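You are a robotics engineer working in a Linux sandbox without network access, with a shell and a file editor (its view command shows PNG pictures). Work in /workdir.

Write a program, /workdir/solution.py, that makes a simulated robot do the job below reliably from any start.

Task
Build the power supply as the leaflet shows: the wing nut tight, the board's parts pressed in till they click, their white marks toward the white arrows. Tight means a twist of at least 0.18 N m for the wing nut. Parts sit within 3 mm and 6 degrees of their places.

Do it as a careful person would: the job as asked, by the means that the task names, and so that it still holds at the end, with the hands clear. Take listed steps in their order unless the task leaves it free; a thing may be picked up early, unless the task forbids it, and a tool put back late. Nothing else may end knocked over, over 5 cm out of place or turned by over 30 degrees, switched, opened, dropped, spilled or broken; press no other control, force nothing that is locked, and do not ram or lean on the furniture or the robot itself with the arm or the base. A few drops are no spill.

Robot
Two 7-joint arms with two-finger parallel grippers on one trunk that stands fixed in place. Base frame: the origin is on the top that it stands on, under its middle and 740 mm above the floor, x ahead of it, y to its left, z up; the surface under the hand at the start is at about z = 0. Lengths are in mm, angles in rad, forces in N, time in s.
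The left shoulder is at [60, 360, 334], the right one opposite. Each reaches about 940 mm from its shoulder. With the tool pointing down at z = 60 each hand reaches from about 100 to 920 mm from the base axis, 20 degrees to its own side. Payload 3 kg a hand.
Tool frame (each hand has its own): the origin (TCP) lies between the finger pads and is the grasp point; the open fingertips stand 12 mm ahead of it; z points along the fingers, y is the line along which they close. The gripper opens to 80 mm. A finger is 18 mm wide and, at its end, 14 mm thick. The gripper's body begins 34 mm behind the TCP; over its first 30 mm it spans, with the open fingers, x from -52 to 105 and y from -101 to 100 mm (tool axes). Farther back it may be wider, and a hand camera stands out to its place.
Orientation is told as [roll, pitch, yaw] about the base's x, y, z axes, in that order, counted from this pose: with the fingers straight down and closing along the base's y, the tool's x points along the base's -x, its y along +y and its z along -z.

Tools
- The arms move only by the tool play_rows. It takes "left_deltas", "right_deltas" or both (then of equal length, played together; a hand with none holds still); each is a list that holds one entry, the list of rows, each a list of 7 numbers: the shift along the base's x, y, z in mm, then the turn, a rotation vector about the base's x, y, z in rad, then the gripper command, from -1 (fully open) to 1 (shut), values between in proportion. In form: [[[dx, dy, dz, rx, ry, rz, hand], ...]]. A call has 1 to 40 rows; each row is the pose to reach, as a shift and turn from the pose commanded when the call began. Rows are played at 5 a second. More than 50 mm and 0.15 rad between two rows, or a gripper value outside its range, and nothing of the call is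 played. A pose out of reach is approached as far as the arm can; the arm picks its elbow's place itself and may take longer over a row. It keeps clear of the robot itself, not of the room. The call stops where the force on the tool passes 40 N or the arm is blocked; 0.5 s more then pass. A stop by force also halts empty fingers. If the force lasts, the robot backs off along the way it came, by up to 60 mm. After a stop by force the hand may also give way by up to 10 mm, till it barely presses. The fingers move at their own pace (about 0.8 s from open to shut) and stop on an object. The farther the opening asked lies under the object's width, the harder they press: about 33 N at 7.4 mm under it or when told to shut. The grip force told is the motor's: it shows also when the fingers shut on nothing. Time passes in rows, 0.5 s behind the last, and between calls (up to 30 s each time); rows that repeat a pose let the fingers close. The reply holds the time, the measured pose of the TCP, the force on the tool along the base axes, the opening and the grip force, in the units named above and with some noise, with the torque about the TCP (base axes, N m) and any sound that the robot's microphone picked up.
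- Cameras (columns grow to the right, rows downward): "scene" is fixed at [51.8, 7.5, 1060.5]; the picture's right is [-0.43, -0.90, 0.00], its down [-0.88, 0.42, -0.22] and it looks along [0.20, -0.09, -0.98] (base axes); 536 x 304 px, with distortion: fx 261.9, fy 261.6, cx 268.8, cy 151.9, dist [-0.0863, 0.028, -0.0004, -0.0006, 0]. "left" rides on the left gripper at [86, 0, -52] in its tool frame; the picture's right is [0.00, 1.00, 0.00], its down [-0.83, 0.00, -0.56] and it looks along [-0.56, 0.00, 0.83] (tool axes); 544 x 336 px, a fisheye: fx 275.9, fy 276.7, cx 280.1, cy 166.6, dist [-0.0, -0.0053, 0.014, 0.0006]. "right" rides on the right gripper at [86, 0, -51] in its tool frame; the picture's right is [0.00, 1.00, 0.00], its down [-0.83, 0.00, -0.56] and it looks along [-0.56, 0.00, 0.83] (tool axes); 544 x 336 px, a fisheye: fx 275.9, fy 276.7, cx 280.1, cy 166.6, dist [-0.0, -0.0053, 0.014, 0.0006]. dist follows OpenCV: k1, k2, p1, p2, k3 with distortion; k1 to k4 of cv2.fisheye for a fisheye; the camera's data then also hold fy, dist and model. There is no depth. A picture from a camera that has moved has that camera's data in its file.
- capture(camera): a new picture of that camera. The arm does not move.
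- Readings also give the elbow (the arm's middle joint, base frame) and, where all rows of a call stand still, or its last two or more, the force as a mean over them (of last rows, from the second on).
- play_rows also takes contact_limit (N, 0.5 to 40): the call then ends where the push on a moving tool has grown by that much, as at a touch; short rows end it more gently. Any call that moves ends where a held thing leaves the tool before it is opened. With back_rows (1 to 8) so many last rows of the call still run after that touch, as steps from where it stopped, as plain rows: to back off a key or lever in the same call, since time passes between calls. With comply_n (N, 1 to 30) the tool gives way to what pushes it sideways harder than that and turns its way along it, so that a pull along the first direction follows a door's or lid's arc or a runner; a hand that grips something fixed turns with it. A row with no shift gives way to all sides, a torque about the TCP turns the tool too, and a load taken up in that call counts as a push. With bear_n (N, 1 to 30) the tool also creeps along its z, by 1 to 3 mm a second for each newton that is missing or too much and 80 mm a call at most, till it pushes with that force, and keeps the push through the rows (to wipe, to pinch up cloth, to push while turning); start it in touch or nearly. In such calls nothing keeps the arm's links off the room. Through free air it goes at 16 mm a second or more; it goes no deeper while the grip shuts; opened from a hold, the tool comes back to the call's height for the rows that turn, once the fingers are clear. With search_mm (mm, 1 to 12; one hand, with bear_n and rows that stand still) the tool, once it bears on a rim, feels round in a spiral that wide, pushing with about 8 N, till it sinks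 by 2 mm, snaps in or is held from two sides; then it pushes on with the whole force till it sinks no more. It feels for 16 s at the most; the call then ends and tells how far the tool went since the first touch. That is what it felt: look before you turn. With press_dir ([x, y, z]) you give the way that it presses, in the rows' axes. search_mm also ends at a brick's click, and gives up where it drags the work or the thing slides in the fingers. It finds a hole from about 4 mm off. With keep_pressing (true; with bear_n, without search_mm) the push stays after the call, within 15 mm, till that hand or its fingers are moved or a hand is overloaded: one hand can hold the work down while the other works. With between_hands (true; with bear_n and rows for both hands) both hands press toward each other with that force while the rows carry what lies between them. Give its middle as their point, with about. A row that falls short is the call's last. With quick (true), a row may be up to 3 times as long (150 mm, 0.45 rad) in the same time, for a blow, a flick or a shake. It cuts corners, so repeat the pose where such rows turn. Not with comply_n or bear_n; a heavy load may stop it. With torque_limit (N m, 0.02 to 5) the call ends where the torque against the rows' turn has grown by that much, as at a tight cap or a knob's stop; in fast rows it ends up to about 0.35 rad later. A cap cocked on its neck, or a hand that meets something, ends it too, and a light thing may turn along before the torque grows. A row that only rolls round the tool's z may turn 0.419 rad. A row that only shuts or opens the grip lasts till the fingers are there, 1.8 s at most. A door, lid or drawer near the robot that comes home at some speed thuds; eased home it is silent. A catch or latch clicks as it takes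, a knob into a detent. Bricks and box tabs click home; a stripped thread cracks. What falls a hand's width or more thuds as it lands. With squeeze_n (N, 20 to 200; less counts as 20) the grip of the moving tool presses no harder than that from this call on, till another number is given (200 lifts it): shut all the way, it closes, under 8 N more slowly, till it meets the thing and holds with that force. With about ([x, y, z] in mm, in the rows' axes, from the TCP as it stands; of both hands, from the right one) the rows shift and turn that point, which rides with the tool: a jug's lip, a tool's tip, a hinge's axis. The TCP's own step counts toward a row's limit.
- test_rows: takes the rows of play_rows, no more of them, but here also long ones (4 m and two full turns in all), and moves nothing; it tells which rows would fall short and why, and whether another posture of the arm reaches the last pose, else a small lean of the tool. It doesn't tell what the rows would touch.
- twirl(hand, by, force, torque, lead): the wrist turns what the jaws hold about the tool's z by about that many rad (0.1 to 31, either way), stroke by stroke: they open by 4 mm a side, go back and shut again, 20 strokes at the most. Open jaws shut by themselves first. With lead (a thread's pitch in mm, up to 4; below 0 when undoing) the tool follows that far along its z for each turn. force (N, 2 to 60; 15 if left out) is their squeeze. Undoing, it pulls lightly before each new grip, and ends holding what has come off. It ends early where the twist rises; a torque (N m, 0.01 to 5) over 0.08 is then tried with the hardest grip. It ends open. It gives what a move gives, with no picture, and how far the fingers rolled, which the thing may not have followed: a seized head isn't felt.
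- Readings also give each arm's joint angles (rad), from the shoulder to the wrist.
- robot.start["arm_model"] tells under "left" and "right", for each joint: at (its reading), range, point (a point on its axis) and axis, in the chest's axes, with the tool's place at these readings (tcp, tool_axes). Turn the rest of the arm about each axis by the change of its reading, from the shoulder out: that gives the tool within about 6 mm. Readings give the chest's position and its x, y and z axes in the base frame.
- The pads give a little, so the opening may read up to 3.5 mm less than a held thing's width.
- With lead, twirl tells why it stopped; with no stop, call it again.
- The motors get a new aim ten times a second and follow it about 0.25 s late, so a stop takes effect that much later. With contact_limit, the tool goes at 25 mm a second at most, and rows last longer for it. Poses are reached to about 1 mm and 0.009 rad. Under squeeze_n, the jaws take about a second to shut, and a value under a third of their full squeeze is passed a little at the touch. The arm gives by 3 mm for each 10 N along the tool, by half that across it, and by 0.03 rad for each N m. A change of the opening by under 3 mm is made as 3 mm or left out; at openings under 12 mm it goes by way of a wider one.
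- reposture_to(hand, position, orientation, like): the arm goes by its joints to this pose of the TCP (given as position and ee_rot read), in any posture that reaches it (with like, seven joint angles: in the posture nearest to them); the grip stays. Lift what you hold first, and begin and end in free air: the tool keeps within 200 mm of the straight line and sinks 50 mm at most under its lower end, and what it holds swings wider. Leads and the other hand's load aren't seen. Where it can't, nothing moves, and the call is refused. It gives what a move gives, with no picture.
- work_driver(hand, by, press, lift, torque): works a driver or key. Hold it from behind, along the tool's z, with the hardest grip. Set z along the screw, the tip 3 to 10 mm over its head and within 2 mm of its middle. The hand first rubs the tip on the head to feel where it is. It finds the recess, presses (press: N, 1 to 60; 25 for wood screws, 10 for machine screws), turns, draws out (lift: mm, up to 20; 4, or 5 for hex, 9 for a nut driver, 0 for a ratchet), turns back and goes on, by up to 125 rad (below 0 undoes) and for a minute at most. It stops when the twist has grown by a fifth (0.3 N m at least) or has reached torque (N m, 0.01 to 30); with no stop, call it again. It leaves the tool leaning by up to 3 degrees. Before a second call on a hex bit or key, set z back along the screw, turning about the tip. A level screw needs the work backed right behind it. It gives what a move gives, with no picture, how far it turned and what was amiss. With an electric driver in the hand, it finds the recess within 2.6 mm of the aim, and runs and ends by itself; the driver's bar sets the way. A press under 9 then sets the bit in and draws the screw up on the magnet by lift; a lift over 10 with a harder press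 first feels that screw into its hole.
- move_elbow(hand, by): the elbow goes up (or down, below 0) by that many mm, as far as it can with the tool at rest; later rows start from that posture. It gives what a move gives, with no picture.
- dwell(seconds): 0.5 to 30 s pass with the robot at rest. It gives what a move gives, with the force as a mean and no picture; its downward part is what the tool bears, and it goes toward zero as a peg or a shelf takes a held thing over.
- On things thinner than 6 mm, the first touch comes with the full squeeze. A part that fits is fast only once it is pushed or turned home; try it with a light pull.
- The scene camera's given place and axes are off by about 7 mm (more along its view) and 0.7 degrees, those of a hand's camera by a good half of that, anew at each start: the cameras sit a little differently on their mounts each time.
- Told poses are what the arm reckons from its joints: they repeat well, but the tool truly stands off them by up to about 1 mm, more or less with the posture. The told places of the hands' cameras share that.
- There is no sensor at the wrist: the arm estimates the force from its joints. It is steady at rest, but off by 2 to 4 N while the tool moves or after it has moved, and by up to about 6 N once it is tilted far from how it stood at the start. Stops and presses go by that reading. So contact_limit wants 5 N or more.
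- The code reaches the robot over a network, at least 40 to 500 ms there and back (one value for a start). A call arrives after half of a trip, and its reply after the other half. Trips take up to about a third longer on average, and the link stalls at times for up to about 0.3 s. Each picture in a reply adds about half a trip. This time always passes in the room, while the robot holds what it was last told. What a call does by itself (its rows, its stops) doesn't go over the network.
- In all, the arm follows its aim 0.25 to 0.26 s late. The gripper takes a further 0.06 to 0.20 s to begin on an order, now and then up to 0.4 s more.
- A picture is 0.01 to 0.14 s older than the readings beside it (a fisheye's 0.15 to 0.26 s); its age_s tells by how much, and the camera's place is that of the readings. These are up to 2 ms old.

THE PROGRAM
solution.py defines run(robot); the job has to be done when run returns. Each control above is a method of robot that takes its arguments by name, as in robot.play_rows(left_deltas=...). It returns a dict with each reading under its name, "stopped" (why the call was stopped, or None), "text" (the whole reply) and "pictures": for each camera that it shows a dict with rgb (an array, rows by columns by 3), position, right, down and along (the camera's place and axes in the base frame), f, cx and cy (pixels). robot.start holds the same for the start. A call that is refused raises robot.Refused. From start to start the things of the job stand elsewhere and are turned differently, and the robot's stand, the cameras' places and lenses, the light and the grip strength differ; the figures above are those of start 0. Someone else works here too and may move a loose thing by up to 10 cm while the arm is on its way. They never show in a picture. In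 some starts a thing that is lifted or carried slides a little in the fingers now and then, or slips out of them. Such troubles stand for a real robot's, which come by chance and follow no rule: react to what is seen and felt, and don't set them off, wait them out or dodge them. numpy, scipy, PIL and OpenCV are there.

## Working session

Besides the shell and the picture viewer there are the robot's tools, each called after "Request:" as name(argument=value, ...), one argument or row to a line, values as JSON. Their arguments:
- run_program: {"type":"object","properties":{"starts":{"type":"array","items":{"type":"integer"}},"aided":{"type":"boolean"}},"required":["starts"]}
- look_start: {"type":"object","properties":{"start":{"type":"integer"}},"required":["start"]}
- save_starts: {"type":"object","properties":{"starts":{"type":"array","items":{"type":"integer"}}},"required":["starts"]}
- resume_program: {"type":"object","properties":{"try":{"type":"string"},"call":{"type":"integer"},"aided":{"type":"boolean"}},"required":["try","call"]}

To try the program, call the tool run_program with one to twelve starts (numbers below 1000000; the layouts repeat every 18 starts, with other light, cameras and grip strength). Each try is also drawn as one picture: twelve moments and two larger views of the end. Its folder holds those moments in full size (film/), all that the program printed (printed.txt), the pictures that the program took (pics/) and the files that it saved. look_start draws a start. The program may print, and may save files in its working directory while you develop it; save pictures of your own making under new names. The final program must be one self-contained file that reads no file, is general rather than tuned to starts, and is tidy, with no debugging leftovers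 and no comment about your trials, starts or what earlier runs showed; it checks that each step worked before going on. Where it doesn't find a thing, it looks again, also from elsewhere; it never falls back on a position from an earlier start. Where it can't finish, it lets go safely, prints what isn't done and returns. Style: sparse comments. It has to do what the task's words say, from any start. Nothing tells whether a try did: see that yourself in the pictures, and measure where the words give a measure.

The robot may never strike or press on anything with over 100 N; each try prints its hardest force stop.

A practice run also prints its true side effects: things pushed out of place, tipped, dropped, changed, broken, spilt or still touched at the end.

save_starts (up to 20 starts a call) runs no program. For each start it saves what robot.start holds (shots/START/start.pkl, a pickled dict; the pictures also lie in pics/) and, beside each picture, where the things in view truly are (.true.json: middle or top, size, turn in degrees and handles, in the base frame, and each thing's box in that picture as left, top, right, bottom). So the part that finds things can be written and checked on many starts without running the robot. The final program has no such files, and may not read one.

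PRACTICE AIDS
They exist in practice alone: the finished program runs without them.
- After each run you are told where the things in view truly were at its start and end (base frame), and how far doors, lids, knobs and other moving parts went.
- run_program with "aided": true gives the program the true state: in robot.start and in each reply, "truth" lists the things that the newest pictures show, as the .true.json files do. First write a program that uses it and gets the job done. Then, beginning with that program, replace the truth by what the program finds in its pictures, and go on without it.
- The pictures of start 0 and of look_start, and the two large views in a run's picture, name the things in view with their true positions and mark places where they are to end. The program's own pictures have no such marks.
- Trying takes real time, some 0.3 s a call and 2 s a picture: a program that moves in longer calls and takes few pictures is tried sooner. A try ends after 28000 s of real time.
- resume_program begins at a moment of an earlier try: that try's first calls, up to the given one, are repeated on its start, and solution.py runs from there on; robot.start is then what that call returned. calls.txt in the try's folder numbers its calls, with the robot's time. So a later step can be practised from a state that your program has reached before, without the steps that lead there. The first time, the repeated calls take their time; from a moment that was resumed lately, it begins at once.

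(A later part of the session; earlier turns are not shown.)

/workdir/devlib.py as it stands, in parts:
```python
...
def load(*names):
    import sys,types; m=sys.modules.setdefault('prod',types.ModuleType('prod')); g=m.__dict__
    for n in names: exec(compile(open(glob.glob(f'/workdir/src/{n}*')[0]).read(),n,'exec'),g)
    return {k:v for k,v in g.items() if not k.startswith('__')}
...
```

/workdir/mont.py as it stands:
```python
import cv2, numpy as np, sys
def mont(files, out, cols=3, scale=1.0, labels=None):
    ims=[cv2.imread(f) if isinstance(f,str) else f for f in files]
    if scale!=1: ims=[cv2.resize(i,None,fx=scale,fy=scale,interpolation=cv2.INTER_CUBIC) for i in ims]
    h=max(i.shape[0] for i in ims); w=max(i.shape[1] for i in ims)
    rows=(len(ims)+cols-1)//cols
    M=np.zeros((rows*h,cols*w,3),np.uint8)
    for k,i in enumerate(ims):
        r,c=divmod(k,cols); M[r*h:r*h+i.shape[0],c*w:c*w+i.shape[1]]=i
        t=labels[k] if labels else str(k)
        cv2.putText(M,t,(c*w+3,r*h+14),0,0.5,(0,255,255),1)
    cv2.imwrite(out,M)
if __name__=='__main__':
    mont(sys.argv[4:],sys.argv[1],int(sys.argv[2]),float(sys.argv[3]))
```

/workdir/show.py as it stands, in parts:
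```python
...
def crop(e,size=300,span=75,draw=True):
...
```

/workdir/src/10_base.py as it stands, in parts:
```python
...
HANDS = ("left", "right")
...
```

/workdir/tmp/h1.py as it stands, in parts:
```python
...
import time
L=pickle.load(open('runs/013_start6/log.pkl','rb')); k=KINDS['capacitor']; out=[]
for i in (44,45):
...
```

```bash
cd /workdir && cat runs/014_start5/printed.txt | head -60; ls runs/014_start5; grep -n "==\|touch\|search\|press\|fitted\|astray" runs/014_start5/dbg.txt | cut -c1-330 | head -90; cat devlib.py show.py; nproc; free -g
```

```text
TROUBLE seat it is not where it was
TROUBLE seat the hand does not get to its socket
TROUBLE seat the hand does not get to its socket
TROUBLE nut it has slid in the jaws
TROUBLE nut the jaws did not close on it as they should
TROUBLE nut it is not where it was
TROUBLE capacitor the jaws did not close on it as they should
TROUBLE fuse no hand gets at it
TROUBLE fuse no hand gets at it
TROUBLE fuse no hand gets at it
TROUBLE knob the hand does not get above it
TROUBLE knob the hand does not get above it
TROUBLE knob the hand does not get above it
TROUBLE plug the hand does not get above it
TROUBLE plug the hand does not get above it
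end 1164.4298295974731 3129.0
calls.txt
dbg.txt
film
film.png
log.pkl
pics
printed.txt
solution.py
27:  . == seat 40 86.7
42:  . astray None 46.7 0.25 [ 1.15  0.76  0.15  1.62 -0.15  0.78  1.36]
53:  . astray None 49.53 0.22 [ 1.1   0.76  0.21  1.63 -0.22  0.78  1.41]
54:  . == toroid 95 241.9
68:  . touch [ 0.23  0.39 -1.89] [-0.9 -0.3 -1.4] 57.4 -0.05 | []
70:  . fitted [ 0.5  -0.08  2.52]
71:  . == disc 124 306.4
87:  . touch [ 0.57  0.14 -1.91] [ 1.1 -1.   1.8] 48.7 0.06 | []
89:  . fitted [ 0.93 -0.99  2.54]
90:  . == nut 149 358.0
121:  . == capacitor 218 529.5
142:  . touch [0.2  0.5  9.35] [-2.5 -0.1  3. ] 24.1 -0.07 | ["stopped in row 5 (left hand): the force on the tool changed by as much as was asked; the commanded pose now lies on the row's line, as far along as the tool got"]
143:  . search [0.03 1.09 1.23] [-1.4 -1.9  0.7] 24.1 -0.07 | ['the left tool went since the first touch: [0.0, 1.0, -1.0]', 'heard: snap', 'stopped in row 4 (left hand): it sank and bears again, or is held from two sides; the commanded pose is now the measured one']
144:  . press [-0.02  0.55  1.23] [-11.    4.4  28.5] 24.1 -0.02 | []
146:  . astray None 11.46 0.2 [ 0.58  0.27  0.18  2.38 -0.08  0.48 -0.77]
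147:  . fitted [ 0.99 -0.6  -0.63]
148:  . == capacitor 268 630.3
179:  . touch [-0.24  0.02 10.48] [ 1.6  0.9 -0.9] 23.8 -0.19 | ["stopped in row 4 (right hand): the force on the tool changed by as much as was asked; the commanded pose now lies on the row's line, as far along as the tool got"]
180:  . search [-1.1  -0.73  6.39] [ 1.3  0.1 -1.8] 23.8 -0.07 | ['the right tool went since the first touch: [-1.1, -0.3, -4.2]', 'stopped in row 4 (right hand): it sank and bears again, or is held from two sides; the commanded pose is now the measured one']
181:  . press [ 0.02 -0.26  5.99] [-3.5 -7.3 29.8] 23.8 0.03 | []
183:  . astray None 12.2 0.37 [ 1.19  0.22 -0.45  2.46  0.16  0.51 -0.23]
184:  . fitted [-0.38  1.1  -0.38]
185:  . == card 352 790.0
198:  . touch [ 0.32 -0.89 -1.4 ] [ 1.  -1.2  3.3] 0.9 -0.04 | []
199:  . press [ 0.53 -0.95 -1.41] [ -0.5 -10.1  28.6] 0.9 -0.03 | []
201:  . astray None 16.17 0.44 [ 0.81  0.62  0.19  1.72 -0.37  1.26 -0.38]
202:  . fitted [ 1.54 -5.06 -2.93]
203:  . == sink 376 843.1
224:  . touch [-0.13  0.25  1.4 ] [-1.7 -1.1  3.1] 20.3 0.0 | ["stopped in row 14 (left hand): the force on the tool changed by as much as was asked; the commanded pose now lies on the row's line, as far along as the tool got"]
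225:  . press [-0.14  0.45  0.4 ] [-9.5 10.3 30.7] 20.3 0.04 | ['heard: snap']
227:  . astray None 12.8 0.06 [ 1.07  0.58 -0.11  1.91  0.09  0.66 -0.67]
228:  . fitted [1.05 0.15 0.22]
229:  . == fuse 435 949.1
239:  . == relay 453 980.2
260:  . touch [-0.19  0.17  6.57] [0.6 0.5 1.7] 27.3 -0.1 | ["stopped in row 6 (left hand): the force on the tool changed by as much as was asked; the commanded pose now lies on the row's line, as far along as the tool got"]
261:  . press [ 0.23 -0.04  0.27] [-7.4  9.8 30.2] 27.3 -0.07 | ['heard: snap']
263:  . astray None 10.42 0.32 [ 0.58  0.28  0.35  2.38 -0.2   0.52  1.09]
264:  . fitted [ 0.87  0.03 -0.24]
265:  . == knob 499 1072.5
1190:  . == plug 1045 2869.5
1291:  . touch [0.36 0.3  9.04] [1.8 3.3 0.6] 13.9 -0.2 | ["stopped in row 5 (right hand): the force on the tool changed by as much as was asked; the commanded pose now lies on the row's line, as far along as the tool got"]
1292:  . search [0.18 0.51 1.74] [2.3 1.6 1.6] 13.9 -0.13 | ['the right tool went since the first touch: [0.0, 0.3, -6.8]', 'heard: snap', 'stopped in row 4 (right hand): it sank and bears again, or is held from two sides; the commanded pose is now the measured one']
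1293:  . press [0.36 0.51 1.44] [-3.7  1.2 30.1] 13.9 -0.14 | []
1295:  . astray None 8.31 0.06 [-0.78 -0.5   1.63  2.78  1.04  0.59  1.49]
1296:  . fitted [-0.22  0.27 -1.04]
import pickle, glob, os
from mont import mont
def load(*names):
    import sys,types; m=sys.modules.setdefault('prod',types.ModuleType('prod')); g=m.__dict__
    for n in names: exec(compile(open(glob.glob(f'/workdir/src/{n}*')[0]).read(),n,'exec'),g)
    return {k:v for k,v in g.items() if not k.startswith('__')}
globals().update(load('10','15','20','25','27','30','32','34','36','38','45','50','55','60'))
NOM=np.array([[0,-.8271,-.5622],[1,0,0],[0,-.5622,.8271]])
def campose(p): return pose(p['position'],Rotation.from_matrix(np.c_[p['right'],p['down'],p['along']]).as_matrix())
def nominal(h): return pose([86,0,-52 if h=='left' else -51],Rotation.from_matrix(NOM).as_matrix())
def mkview(e,corr=np.zeros(6)):
    h=e['hand']; N=nominal(h)
    return View(e['pic'],h,campose(e['pic'])@inverse(N),N@twist(corr),e['last'][h+'_width'])
def overlay(v,shape,place,scale=4,pad=12,box=None,gain=1,bg='mat',draw=True,size=None):
    E=Edges(v,shape,place,1,bg); uv=v.project(carry(place,shape.ends[E.index]))
    allp=v.project(carry(place,shape.corners if box is None else box)).reshape(-1,2)
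    x0,y0=np.clip(allp.min(0)-pad,0,[540,330]).astype(int); x1,y1=np.clip(allp.max(0)+pad,[x0+3,y0+3],[544,336]).astype(int)
    if size: scale=size/max(x1-x0,y1-y0)
    im=np.clip(255*(v.rgb[y0:y1,x0:x1,::-1]/255)**(1/gain),0,255).astype(np.uint8)
    im=cv2.resize(im,None,fx=scale,fy=scale,interpolation=cv2.INTER_CUBIC)
    if draw:
        for a,b in ((uv-[x0,y0]+.5)*scale-.5):
            a,b=a+(b-a)*.25,a+(b-a)*.75
            cv2.line(im,tuple((a*16).astype(int).tolist()),tuple((b*16).astype(int).tolist()),(255,0,255),1,cv2.LINE_AA,4)
    return cv2.rotate(im,cv2.ROTATE_180)
def fitdims(items,build,dims,free,nx,sx,rounds=(5,3,2,2,2),bg='mat',verbose=True,x=None,sd=1.5):
    """items: list of (view, locate(x)); joint fit of dims and x"""
    dims=dict(dims); x=np.zeros(nx) if x is None else x.copy(); d0=np.array([dims[k] for k in free]); sx=np.array(sx,float)
    for reach in rounds:
        sh=build(**dims); mids=sh.ends.mean(1); dm=[]
        for k in free:
            s2=build(**{**dims,k:dims[k]+1e-4}); dm.append((s2.ends.mean(1)-mids)*1e4 if len(s2.ends)==len(mids) else 0*mids)
        S=[];J=[]
        for v,loc in items:
            T=loc(x); E=Edges(v,sh,T,reach+1,bg)
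            if not len(E.index): continue
            f=lambda T,P:np.sum((v.project(carry(T,P))-E.spot)*E.across,1)
            J.append(np.array([f(loc(x+np.eye(nx)[i]*sx[i]*1e-3),E.points)*1e3 for i in range(nx)]+[f(T,E.points+m[E.index]*sd*1e-3)*1e3 for m in dm]).T); S.append(E)
        cuts=np.cumsum([len(e.index) for e in S])[:-1]; J=np.vstack(J); w=np.concatenate([e.weight for e in S]); z=np.zeros(J.shape[1])
        z0=np.r_[x/sx,(np.array([dims[k] for k in free])-d0)/sd]
        for width in np.geomspace(.7*reach,max(.25*reach,.6),8):
            now=J@z; found,trust=np.hstack([e.nearest(a,width) for e,a in zip(S,np.split(now,cuts))])
            W=J.T*(trust*w/(.7*width)**2); H=W@J+np.eye(len(z)); z+=np.linalg.solve(H,W@(found-now)-(z+z0))
        x=x+z[:nx]*sx
        for k,dz in zip(free,z[nx:]): dims[k]+=dz*sd
        if verbose: print('rms',np.sqrt(np.sum(trust*(found-now)**2)/trust.sum()).round(3),'share',np.mean(np.minimum(trust/.3,1)).round(2),len(w))
    sig=np.sqrt(np.diag(np.linalg.inv(H)))[nx:]*sd
    if verbose: print(', '.join(f'{k}={dims[k]:.2f}'+(f'(±{s:.1f})' if s>.15 else '') for k,s in zip(free,sig)))
    return dims,x

def logview(e,mount=None,balance=1.0):
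    return View(e['pic'],e['hand'],e['tool'],e['mount'] if mount is None else mount,e['opening'],balance)
def truth_of(L):
    T={}
    for e in L:
        t={}
        for x in e['truth'] or []: t.setdefault(x['name'].split()[-1],[]).append(x)
        for n,x in t.items():
            if len(x)>len(T.get(n,[])): T[n]=x
    return T
np.set_printoptions(precision=2,suppress=True,linewidth=170)
def calibrate(L,tag='calib'):
    T=truth_of(L); B=shift(*T['chassis'][0]['centre'][:2]); M={}; W={}
    for h in HANDS:
        Vs=[logview(e,TOLD_MOUNT) for e in L if e['hand']==h and e['tag']==tag]
        if not Vs: continue
        M[h],P=solve_mount([(v.tool,sight_board(v,B)[0]) for v in Vs],B)
        x=untwist(inverse(TOLD_MOUNT)@M[h]); y=untwist(inverse(B)@P); print(h,x[:3],np.degrees(x[3:]),y[:3],np.degrees(y[5]).round(2))
        W[h]=white_balance([logview(e) for e in L if e['hand']==h and e['tag']=='survey'])
    return M,W
import json
def bench_from_truth(s,rng=np.random.default_rng(0)):
    T={}
    for f in glob.glob(f'/workdir/shots/{s}/pics/*.true.json'):
        t={}
        for x in json.load(open(f))['things']: t.setdefault(x['name'].split()[-1],[]).append(x)
        for n,x in t.items():
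            if len(x)>len(T.get(n,[])): T[n]=x
    b=Bench(); F=lambda t:shift(*t['centre'][:2])@turn('z',t['yaw']+90)
    b.board=F(T['chassis'][0]); b.leaflet=F(T['leaflet'][0])@shift(-96); b.holder=F(T['holder'][0])
    for p in b.parts:
        ts=T.get({'toroid':'transformer'}.get(p.name,p.name))
        if not ts: continue
        t=ts.pop()
        if p.name=='card': p.place=b.holder@CARD_SLOT
        elif t['tilt']<45: p.place=set_down(p.kind.shape,t['centre'],turn('z',t['yaw']+90))
        else: p.place=set_down(p.kind.shape,t['centre'],turn('z',t['yaw']+180*rng.integers(2)+(90 if p.name in('nut','plug') else 0))@ON_FACE@turn('z',rng.choice(p.kind.spins) if p.name in('capacitor','relay') else 0))
    return b
def gdesc(g):
    return 'None' if g is None else f'w{g.width} yaw{g.way[1]} tilt{g.way[2]} tcp{g.tool[:3,3].round(1)} c{g.cost:.2f}'
import sys; sys.path.insert(0,'/workdir')
from devlib import *
def crop(e,size=300,span=75,draw=True):
    v=logview(e,balance=e['balance']); hi=HANDS.index(e['hand']); name=e['tag'].split()[-1]; P=None
    for k in (hi,1-hi):
        if P is None and e['load'][k]: name=e['load'][k][0]; P=(v.tool if k==hi else e['tools'][k][0])@e['load'][k][1]
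    if P is None:
        C=[p if p is not None else e['board']@f for n,p,f in e['parts'] if n==name and (p is not None or f is not None)]
        axis=lambda P:-unit(carry(inverse(v.camera),P[:3,3]))[2]
        P=min(C,key=axis) if C else v.tool
    S=inverse(v.camera)@P
    box=grid(*[[-span/2,span/2]]*2,[0])@S[:3,:3]
    return overlay(v,KINDS[name].shape,S,pad=0,box=box,size=size,draw=draw,gain=1.2)
if __name__=='__main__':
    L=pickle.load(open(f'runs/{sys.argv[1]}/log.pkl','rb')); pat=sys.argv[2].split(',')
    span=float(sys.argv[3]) if len(sys.argv)>3 else 75
    I=[i for i,e in enumerate(L) if any(p in e['tag'] or p==str(i) for p in pat)]
    if span==0: mont([cv2.rotate(L[i]['pic']['rgb'][...,::-1],cv2.ROTATE_180) for i in I],'tmp/a.png',2 if len(I)<9 else 3,1 if len(I)<9 else .75,labels=[f"{i} {L[i]['tag']}" for i in I])
    else: mont([crop(L[i],280,span) for i in I],'tmp/a.png',4,labels=[f"{i} {L[i]['tag']} {L[i]['hand'][0]}" for i in I])
2
               total        used        free      shared  buff/cache   available
Mem:               3           0           3           0           0           3
Swap:              0           0           0
```

```bash
cd /workdir && grep -n "bear_n" runs/014_start5/calls.txt | head -3 | cut -c1-400; sed -n 1,5p runs/014_start5/calls.txt | cut -c1-300; cat > tmp/t1.py <<'E'
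import sys; sys.path.insert(0,'/workdir')
from devlib import *
L=pickle.load(open('runs/014_start5/log.pkl','rb'))
for i,e in enumerate(L):
    if e['tag'].startswith('fit'): print(i,e['tag'],e['hand'],e['told'][:3,3],e['opening'],e['time'])
for e in L:
    for t in e['truth'] or []:
        if 'nut' in t['name']: print(t); break
    else: continue
    break
E
python tmp/t1.py
```

```text
1 1.5 s play_rows
2 3.4 s play_rows
3 5.4 s reposture_to
4 7.5 s reposture_to
5 9.3 s reposture_to
46 fit toroid left [385.5  82.2 127.6] 57.4 291.0
47 fit toroid left [385.8  82.1  81.8] 57.4 293.6
48 fit toroid left [386.9  82.2  27.1] 57.4 302.4
49 fit toroid left [386.5  82.   97.1] 64.4 306.4
56 fit disc left [385.   81.5 127.3] 48.7 345.1
57 fit disc left [384.4  80.9  83. ] 48.7 347.6
58 fit disc left [385.8  81.   50.8] 48.7 354.0
59 fit disc left [385.3  80.9 120.4] 56.8 358.0
91 fit capacitor left [421.6   1.6 112.4] 24.1 608.7
92 fit capacitor left [421.5   3.   67.5] 24.1 611.1
93 fit capacitor left [421.8   2.6  60.7] 24.1 615.2
94 fit capacitor left [421.7   3.4  52.6] 24.1 622.4
95 fit capacitor left [421.6   2.9  52.6] 24.1 625.9
96 fit capacitor left [421.3   4.  111.2] 31.0 630.3
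113 fit capacitor right [421.5 -48.7 112.4] 23.8 765.1
114 fit capacitor right [420.1 -47.   67.8] 23.8 767.6
115 fit capacitor right [420.1 -46.4  63. ] 23.8 771.6
116 fit capacitor right [419.2 -46.8  58.9] 23.8 781.6
117 fit capacitor right [420.3 -46.4  58.5] 23.8 785.1
118 fit capacitor right [419.1 -47.4 116.4] 30.7 790.0
125 fit card left [421.8 -99.7 116.7] 0.9 827.4
126 fit card left [ 422.4 -102.8   76.2] 0.9 830.2
127 fit card left [ 422.1 -103.9   62.6] 0.9 835.0
128 fit card left [ 422.2 -103.9   62.6] 0.9 838.4
129 fit card left [421.5 -95.5 118.8] 9.6 843.1
141 fit sink left [ 421.8 -153.6  103.8] 20.3 932.6
142 fit sink left [ 421.7 -153.9   59. ] 20.3 935.1
143 fit sink left [ 422.  -154.    35.9] 20.3 941.1
144 fit sink left [ 422.  -154.2   34.9] 20.3 944.5
145 fit sink left [ 422.1 -154.1   92.1] 28.4 949.1
160 fit relay left [348.8 -48.2 111.9] 27.3 1057.9
161 fit relay left [348.4 -48.1  67.2] 27.3 1060.3
162 fit relay left [349.1 -48.   58.3] 27.3 1064.6
163 fit relay left [349.6 -48.2  52. ] 27.3 1068.1
164 fit relay left [349.2 -47.6 111.6] 34.2 1072.5
186 fit plug right [ 349.7 -153.8  102.6] 13.9 3109.9
187 fit plug right [ 348.1 -154.3   57.4] 13.9 3112.2
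188 fit plug right [ 348.5 -153.7   51.5] 13.9 3116.2
189 fit plug right [ 348.3 -153.4   44.2] 13.9 3121.2
190 fit plug right [ 348.5 -153.4   43.9] 13.9 3124.6
191 fit plug right [ 348.1 -153.4  105.6] 22.0 3129.0
{'name': 'wing nut', 'centre': [348.0, 172.0, 7.0], 'size': [34.0, 14.0, 17.0], 'yaw': 151.0, 'tilt': 90, 'foot_top_z': [0.0, 14.0]}
```

```bash
cd /workdir
cat > tmp/t2.py <<'E'
import sys; sys.path.insert(0,'/workdir')
from devlib import *
from show import crop
ims=[];lab=[]
for r in ('013_start6','014_start5','014_start12'):
    L=pickle.load(open(f'runs/{r}/log.pkl','rb'))
    for i,e in enumerate(L):
        hi=HANDS.index(e['hand'])
        if e['tag']=='handover capacitor' and not e['load'][hi] and L[i-1]['hand']!=e['hand']:
            for j in (i,i+1,i+3):
                if L[j]['tag']==e['tag']:
                    ims.append(crop(L[j],200,60,False)); lab.append(f"{r[4:]} {j}")
mont(ims,'tmp/a.png',6,labels=lab)
E
python tmp/t2.py; grep -h "load" runs/014_start*/dbg.txt runs/013*/dbg.txt | grep SLID | cut -c1-200; grep -h " load " runs/014_start*/dbg.txt runs/013*/dbg.txt | awk '{printf "%s:%s/%s ", $3,$4,$5}'
```

```text
  . load 12.4 0.69 0.79 SLID [-0.02 -0.42 -0.13] 1.28 [ 1.85 -0.56 -1.38] 2.66 [-0.01  1.75  2.05]
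  . load 12.2 0.56 0.67 SLID [ 0.09 -0.33  0.16] 2.06 [ 4.83 -0.48 -2.65] 1.32 [ 5.13 -0.36  3.61]
  . load 12.2 0.47 0.64 SLID [0.11 0.12 0.14] 3.13 [-8.1   0.74  6.42] 8.7 [-8.52 -0.31 -5.46]
  . load 12.4 0.69 0.77 SLID [ 0.05 -0.34  0.05] 1.91 [-0.33 -0.54  0.32] 1.45 [0.15 0.24 0.75]
  . load 20.2 0.48 0.83 SLID [ 0.29 -0.03  0.27] 1.81 [1.71 0.11 1.78] 2.91 [-0.48 -0.07  0.85]
  . load 32.8 0.45 0.74 SLID [ 0.28 -0.14 -0.11] 1.34 [ 4.91  0.21 -3.08] 0.42 [-3.53 -6.43  1.69]
  . load 0.9 0.62 0.74 SLID [-0.03 -0.13 -0.21] 0.47 [-9.77 -0.05  3.69] 27.13 [ 2.43 -7.81 -0.88]
19.7:0.94/0.38 19.7:0.91/0.34 19.7:0.87/0.46 57.5:0.8/0.81 57.5:0.82/0.82 57.5:0.83/0.83 48.6:0.88/0.33 48.6:0.92/0.48 48.6:0.92/0.41 12.4:0.69/0.79 12.2:0.68/0.74 12.2:0.54/0.61 12.2:0.56/0.67 12.2:0.47/0.64 12.4:0.69/0.77 23.5:0.72/0.45 23.5:0.71/0.64 24.0:0.61/0.61 24.0:0.62/0.62 24.0:0.56/0.57 0.8:0.53/0.57 0.8:0.63/0.6 0.8:0.6/0.51 29.7:0.85/0.65 29.7:0.83/0.83 20.2:0.83/0.83 20.2:0.48/0.83 20.2:0.78/0.8 37.0:0.78/0.25 8.9:0.74/0.41 8.9:0.65/0.62 8.9:0.76/0.63 27.3:0.75/0.39 27.3:0.77/0.32 27.3:0.82/0.82 27.3:0.81/0.52 27.3:0.81/0.53 22.7:0.84/0.63 23.0:0.84/0.65 23.0:0.75/0.53 25.1:0.87/0.45 19.4:0.89/0.39 19.7:0.89/0.36 57.4:0.72/0.73 57.4:0.8/0.82 57.4:0.78/0.79 48.7:0.92/0.44 48.7:0.91/0.4 48.7:0.92/0.48 32.8:0.45/0.74 32.8:0.63/0.37 12.2:0.61/0.67 23.5:0.67/0.57 23.5:0.76/0.62 24.1:0.8/0.83 24.1:0.72/0.76 24.1:0.68/0.68 23.5:0.63/0.43 23.5:0.67/0.43 23.8:0.65/0.55 23.8:0.68/0.57 23.8:0.69/0.69 0.9:0.77/0.68 0.9:0.62/0.74 0.9:0.73/0.75 29.3:0.96/0.56 29.3:0.96/0.96 20.3:0.77/0.66 20.3:0.68/0.59 20.3:0.68/0.5 27.3:0.81/0.38 27.3:0.78/0.45 27.3:0.79/0.79 27.3:0.68/0.68 27.3:0.71/0.71 23.2:0.72/0.63 23.2:0.79/0.71 13.9:0.86/0.89 13.9:0.85/0.85 13.9:0.77/0.61 20.0:0.84/0.18 20.0:0.87/0.34 20.0:0.86/0.44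 58.0:0.78/1.57 58.0:0.78/1.62 58.0:0.78/1.61 23.5:0.36/0.62 23.5:0.44/0.38 Traceback (most recent call last):
  File "/workdir/tmp/t2.py", line 11, in <module>
    if L[j]['tag']==e['tag']:
       ~^^^
IndexError: list index out of range
```

View /workdir/tmp/a.png

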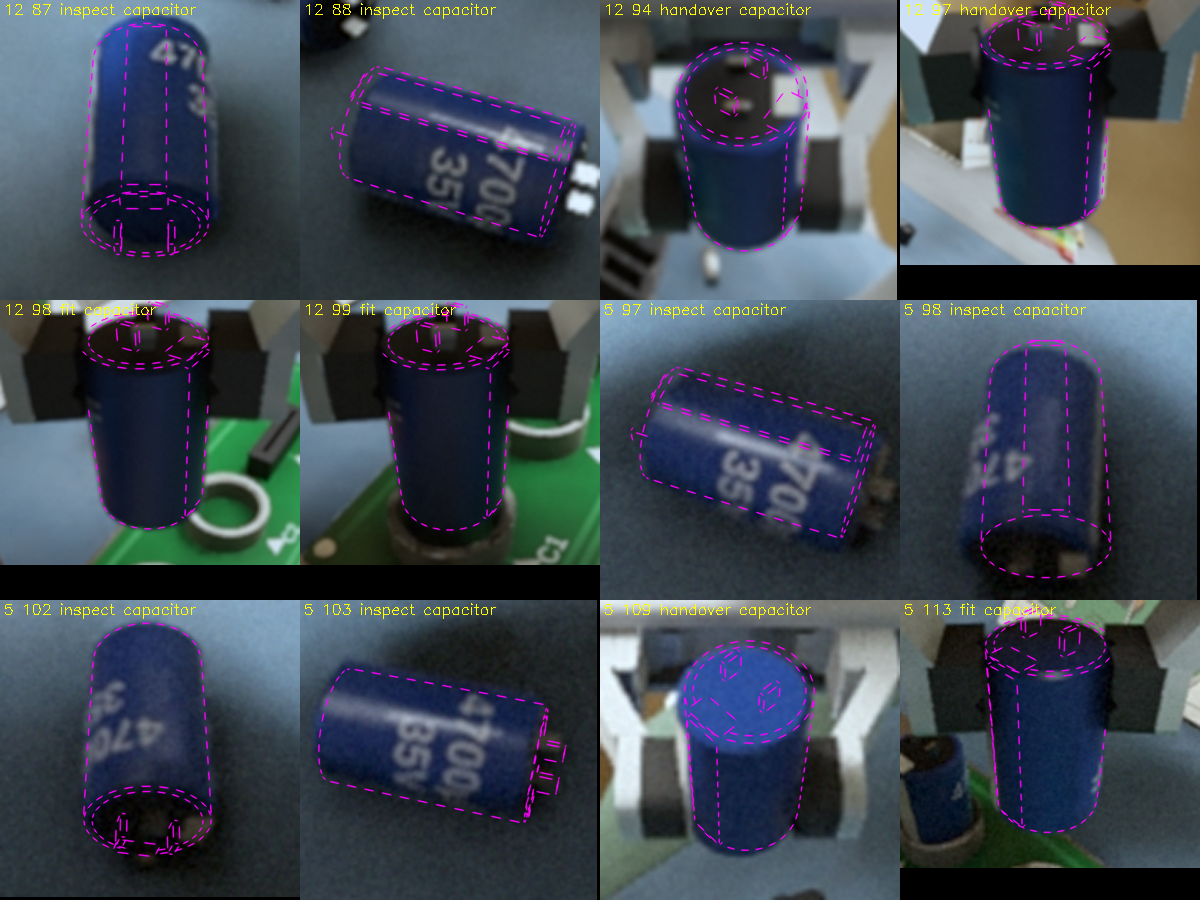

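```bash
cd /workdir && sed -i "s/if L\[j\]\['tag'\]==e\['tag'\]:/if j<len(L) and L[j]['tag']==e['tag']:/" tmp/t2.py && python tmp/t2.py; sed -n 148,179p runs/014_start5/dbg.txt | cut -c1-200
```

```text
  . == capacitor 268 630.3
  . locate [(0.91, 0.6, 90), (0.79, 0.55, 91), (0.31, 0.34, 0), (0.77, 0.59, 90), (0.52, 0.43, 83), (0.71, 0.58, 90), (0.75, 0.58, 90), (0.72, 0.59, 88)]
  . inspect capacitor 0.6 1.33 [ 235.69 -333.95   12.14] 89.76 [ 0.69  0.05 -0.86]
  . choice 0.61 2.15 0.19 0.95
  . plan left (0, 194, -70) [  3.19   0.8  -17.8 ] 0.26 37 ((0, 14, 0), 17.5, 0.2691988795121656)
  . close_in 75 0.69 2.28 [ 0.12  0.02 -0.94 -0.13  0.02 -0.02] [-0.03 -0.55 -0.74]
  . close_in 28 0.6 1.77 [ 0.01  0.19  1.47 -0.65  0.78 -0.05] [ 1.21  0.26 -0.68]
  . close_in 0 0.65 1.54 [-0.09  0.04  0.04 -0.4   0.18 -0.01] [ 1.28  0.24 -0.76]
  . grip 18.6 24 [-2.03  0.06 18.72 -0.21 -0.9   0.53] 44.0
  . TROUBLE capacitor the jaws did not close on it as they should
  . locate [(0.65, 0.44, 89), (0.67, 0.48, 93), (0.3, 0.33, 0), (0.59, 0.48, 87), (0.64, 0.52, 86), (0.56, 0.47, 93), (0.54, 0.46, 78), (0.52, 0.43, 87)]
  . inspect capacitor 0.48 0.95 [ 232.16 -336.68   12.33] 92.61 [-2.84 -2.68  0.33]
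  . choice 0.0 0.97 0.31 1.47
  . plan left (0, 227, -90) [  1.7    1.83 -15.  ] 0.0 37 ((0, 47, 0), 13.0, 0.0)
  . close_in 75 0.59 0.99 [-0.14  0.14  0.5   0.21  0.31 -0.02] [-3.35 -2.86  0.32]
  . close_in 28 0.56 0.01 [ 0.26  0.05 -0.21 -1.03 -0.49 -0.05] [-3.1  -2.85  0.54]
  . close_in 0 0.49 -0.79 [ 0.06  0.12 -0.33 -0.72 -0.08 -0.1 ] [-2.87 -2.61  0.68]
  . grip 23.5 24 [ 0.53  0.07 -0.39  0.17 -0.65  0.37] 44.2
  . load 23.5 0.63 0.43  [ 0.13 -0.02 -0.34] 1.15 [ -2.25  -0.18 -15.19] 31.06 [-2.47 -2.57  1.34]
  . load 23.5 0.67 0.43  [ 0.06 -0.04 -0.17] 0.76 [  9.47   0.42 -19.78] 56.43 [ 2.54 -2.67  3.35]
  . close_in 65 0.49 0.33 [-2.1  -0.96 -0.16  1.26 -0.23  0.56] [ 0.9  -4.09  2.57]
  . close_in 25 0.53 0.64 [ 0.32 -0.16  0.44  0.44  0.93  0.69] [ 1.41 -4.33  2.69]
  . close_in 0 0.62 0.8 [0.07 0.14 0.03 0.03 0.29 0.25] [ 1.44 -4.24  2.82]
  . grip 23.8 24 [-0.2  -0.42  0.01 -0.1   0.09 -0.1 ] 43.5
  . forces [-0.4  0.1  2.6] [ 0.8 -1.   1. ]
  . load 23.8 0.65 0.55  [-0.04 -0.58 -0.16] 1.06 [-2.61 -0.25  1.44] 44.7 [ 2.   -4.31  3.63]
  . reposture off None (0.3070554791167709, 0.23063930202341862) [-0.56 -0.    0.57  0.   -0.02 -0.01  0.01]
  . load 23.8 0.68 0.57  [ 0.15 -0.09  0.07] 0.38 [-2.45  0.1   1.28] 8.36 [-1.13 -0.16  6.47]
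  . board 0.92 [-1.61  1.1   0.28 -0.06  0.13  0.28]
  . load 23.8 0.69 0.69  [ 0.11  0.02 -0.03] 0.25 [ 0.09  0.01 -0.  ] 0.33 [-0.61 -0.45  5.9 ]
  . board 0.86 [-0.07  0.45  0.12 -0.    0.11 -0.02]
  . touch [-0.24  0.02 10.48] [ 1.6  0.9 -0.9] 23.8 -0.19 | ["stopped in row 4 (right hand): the force on the tool changed by as much as was asked; the commanded pose now lies on the row's line, as fa
```

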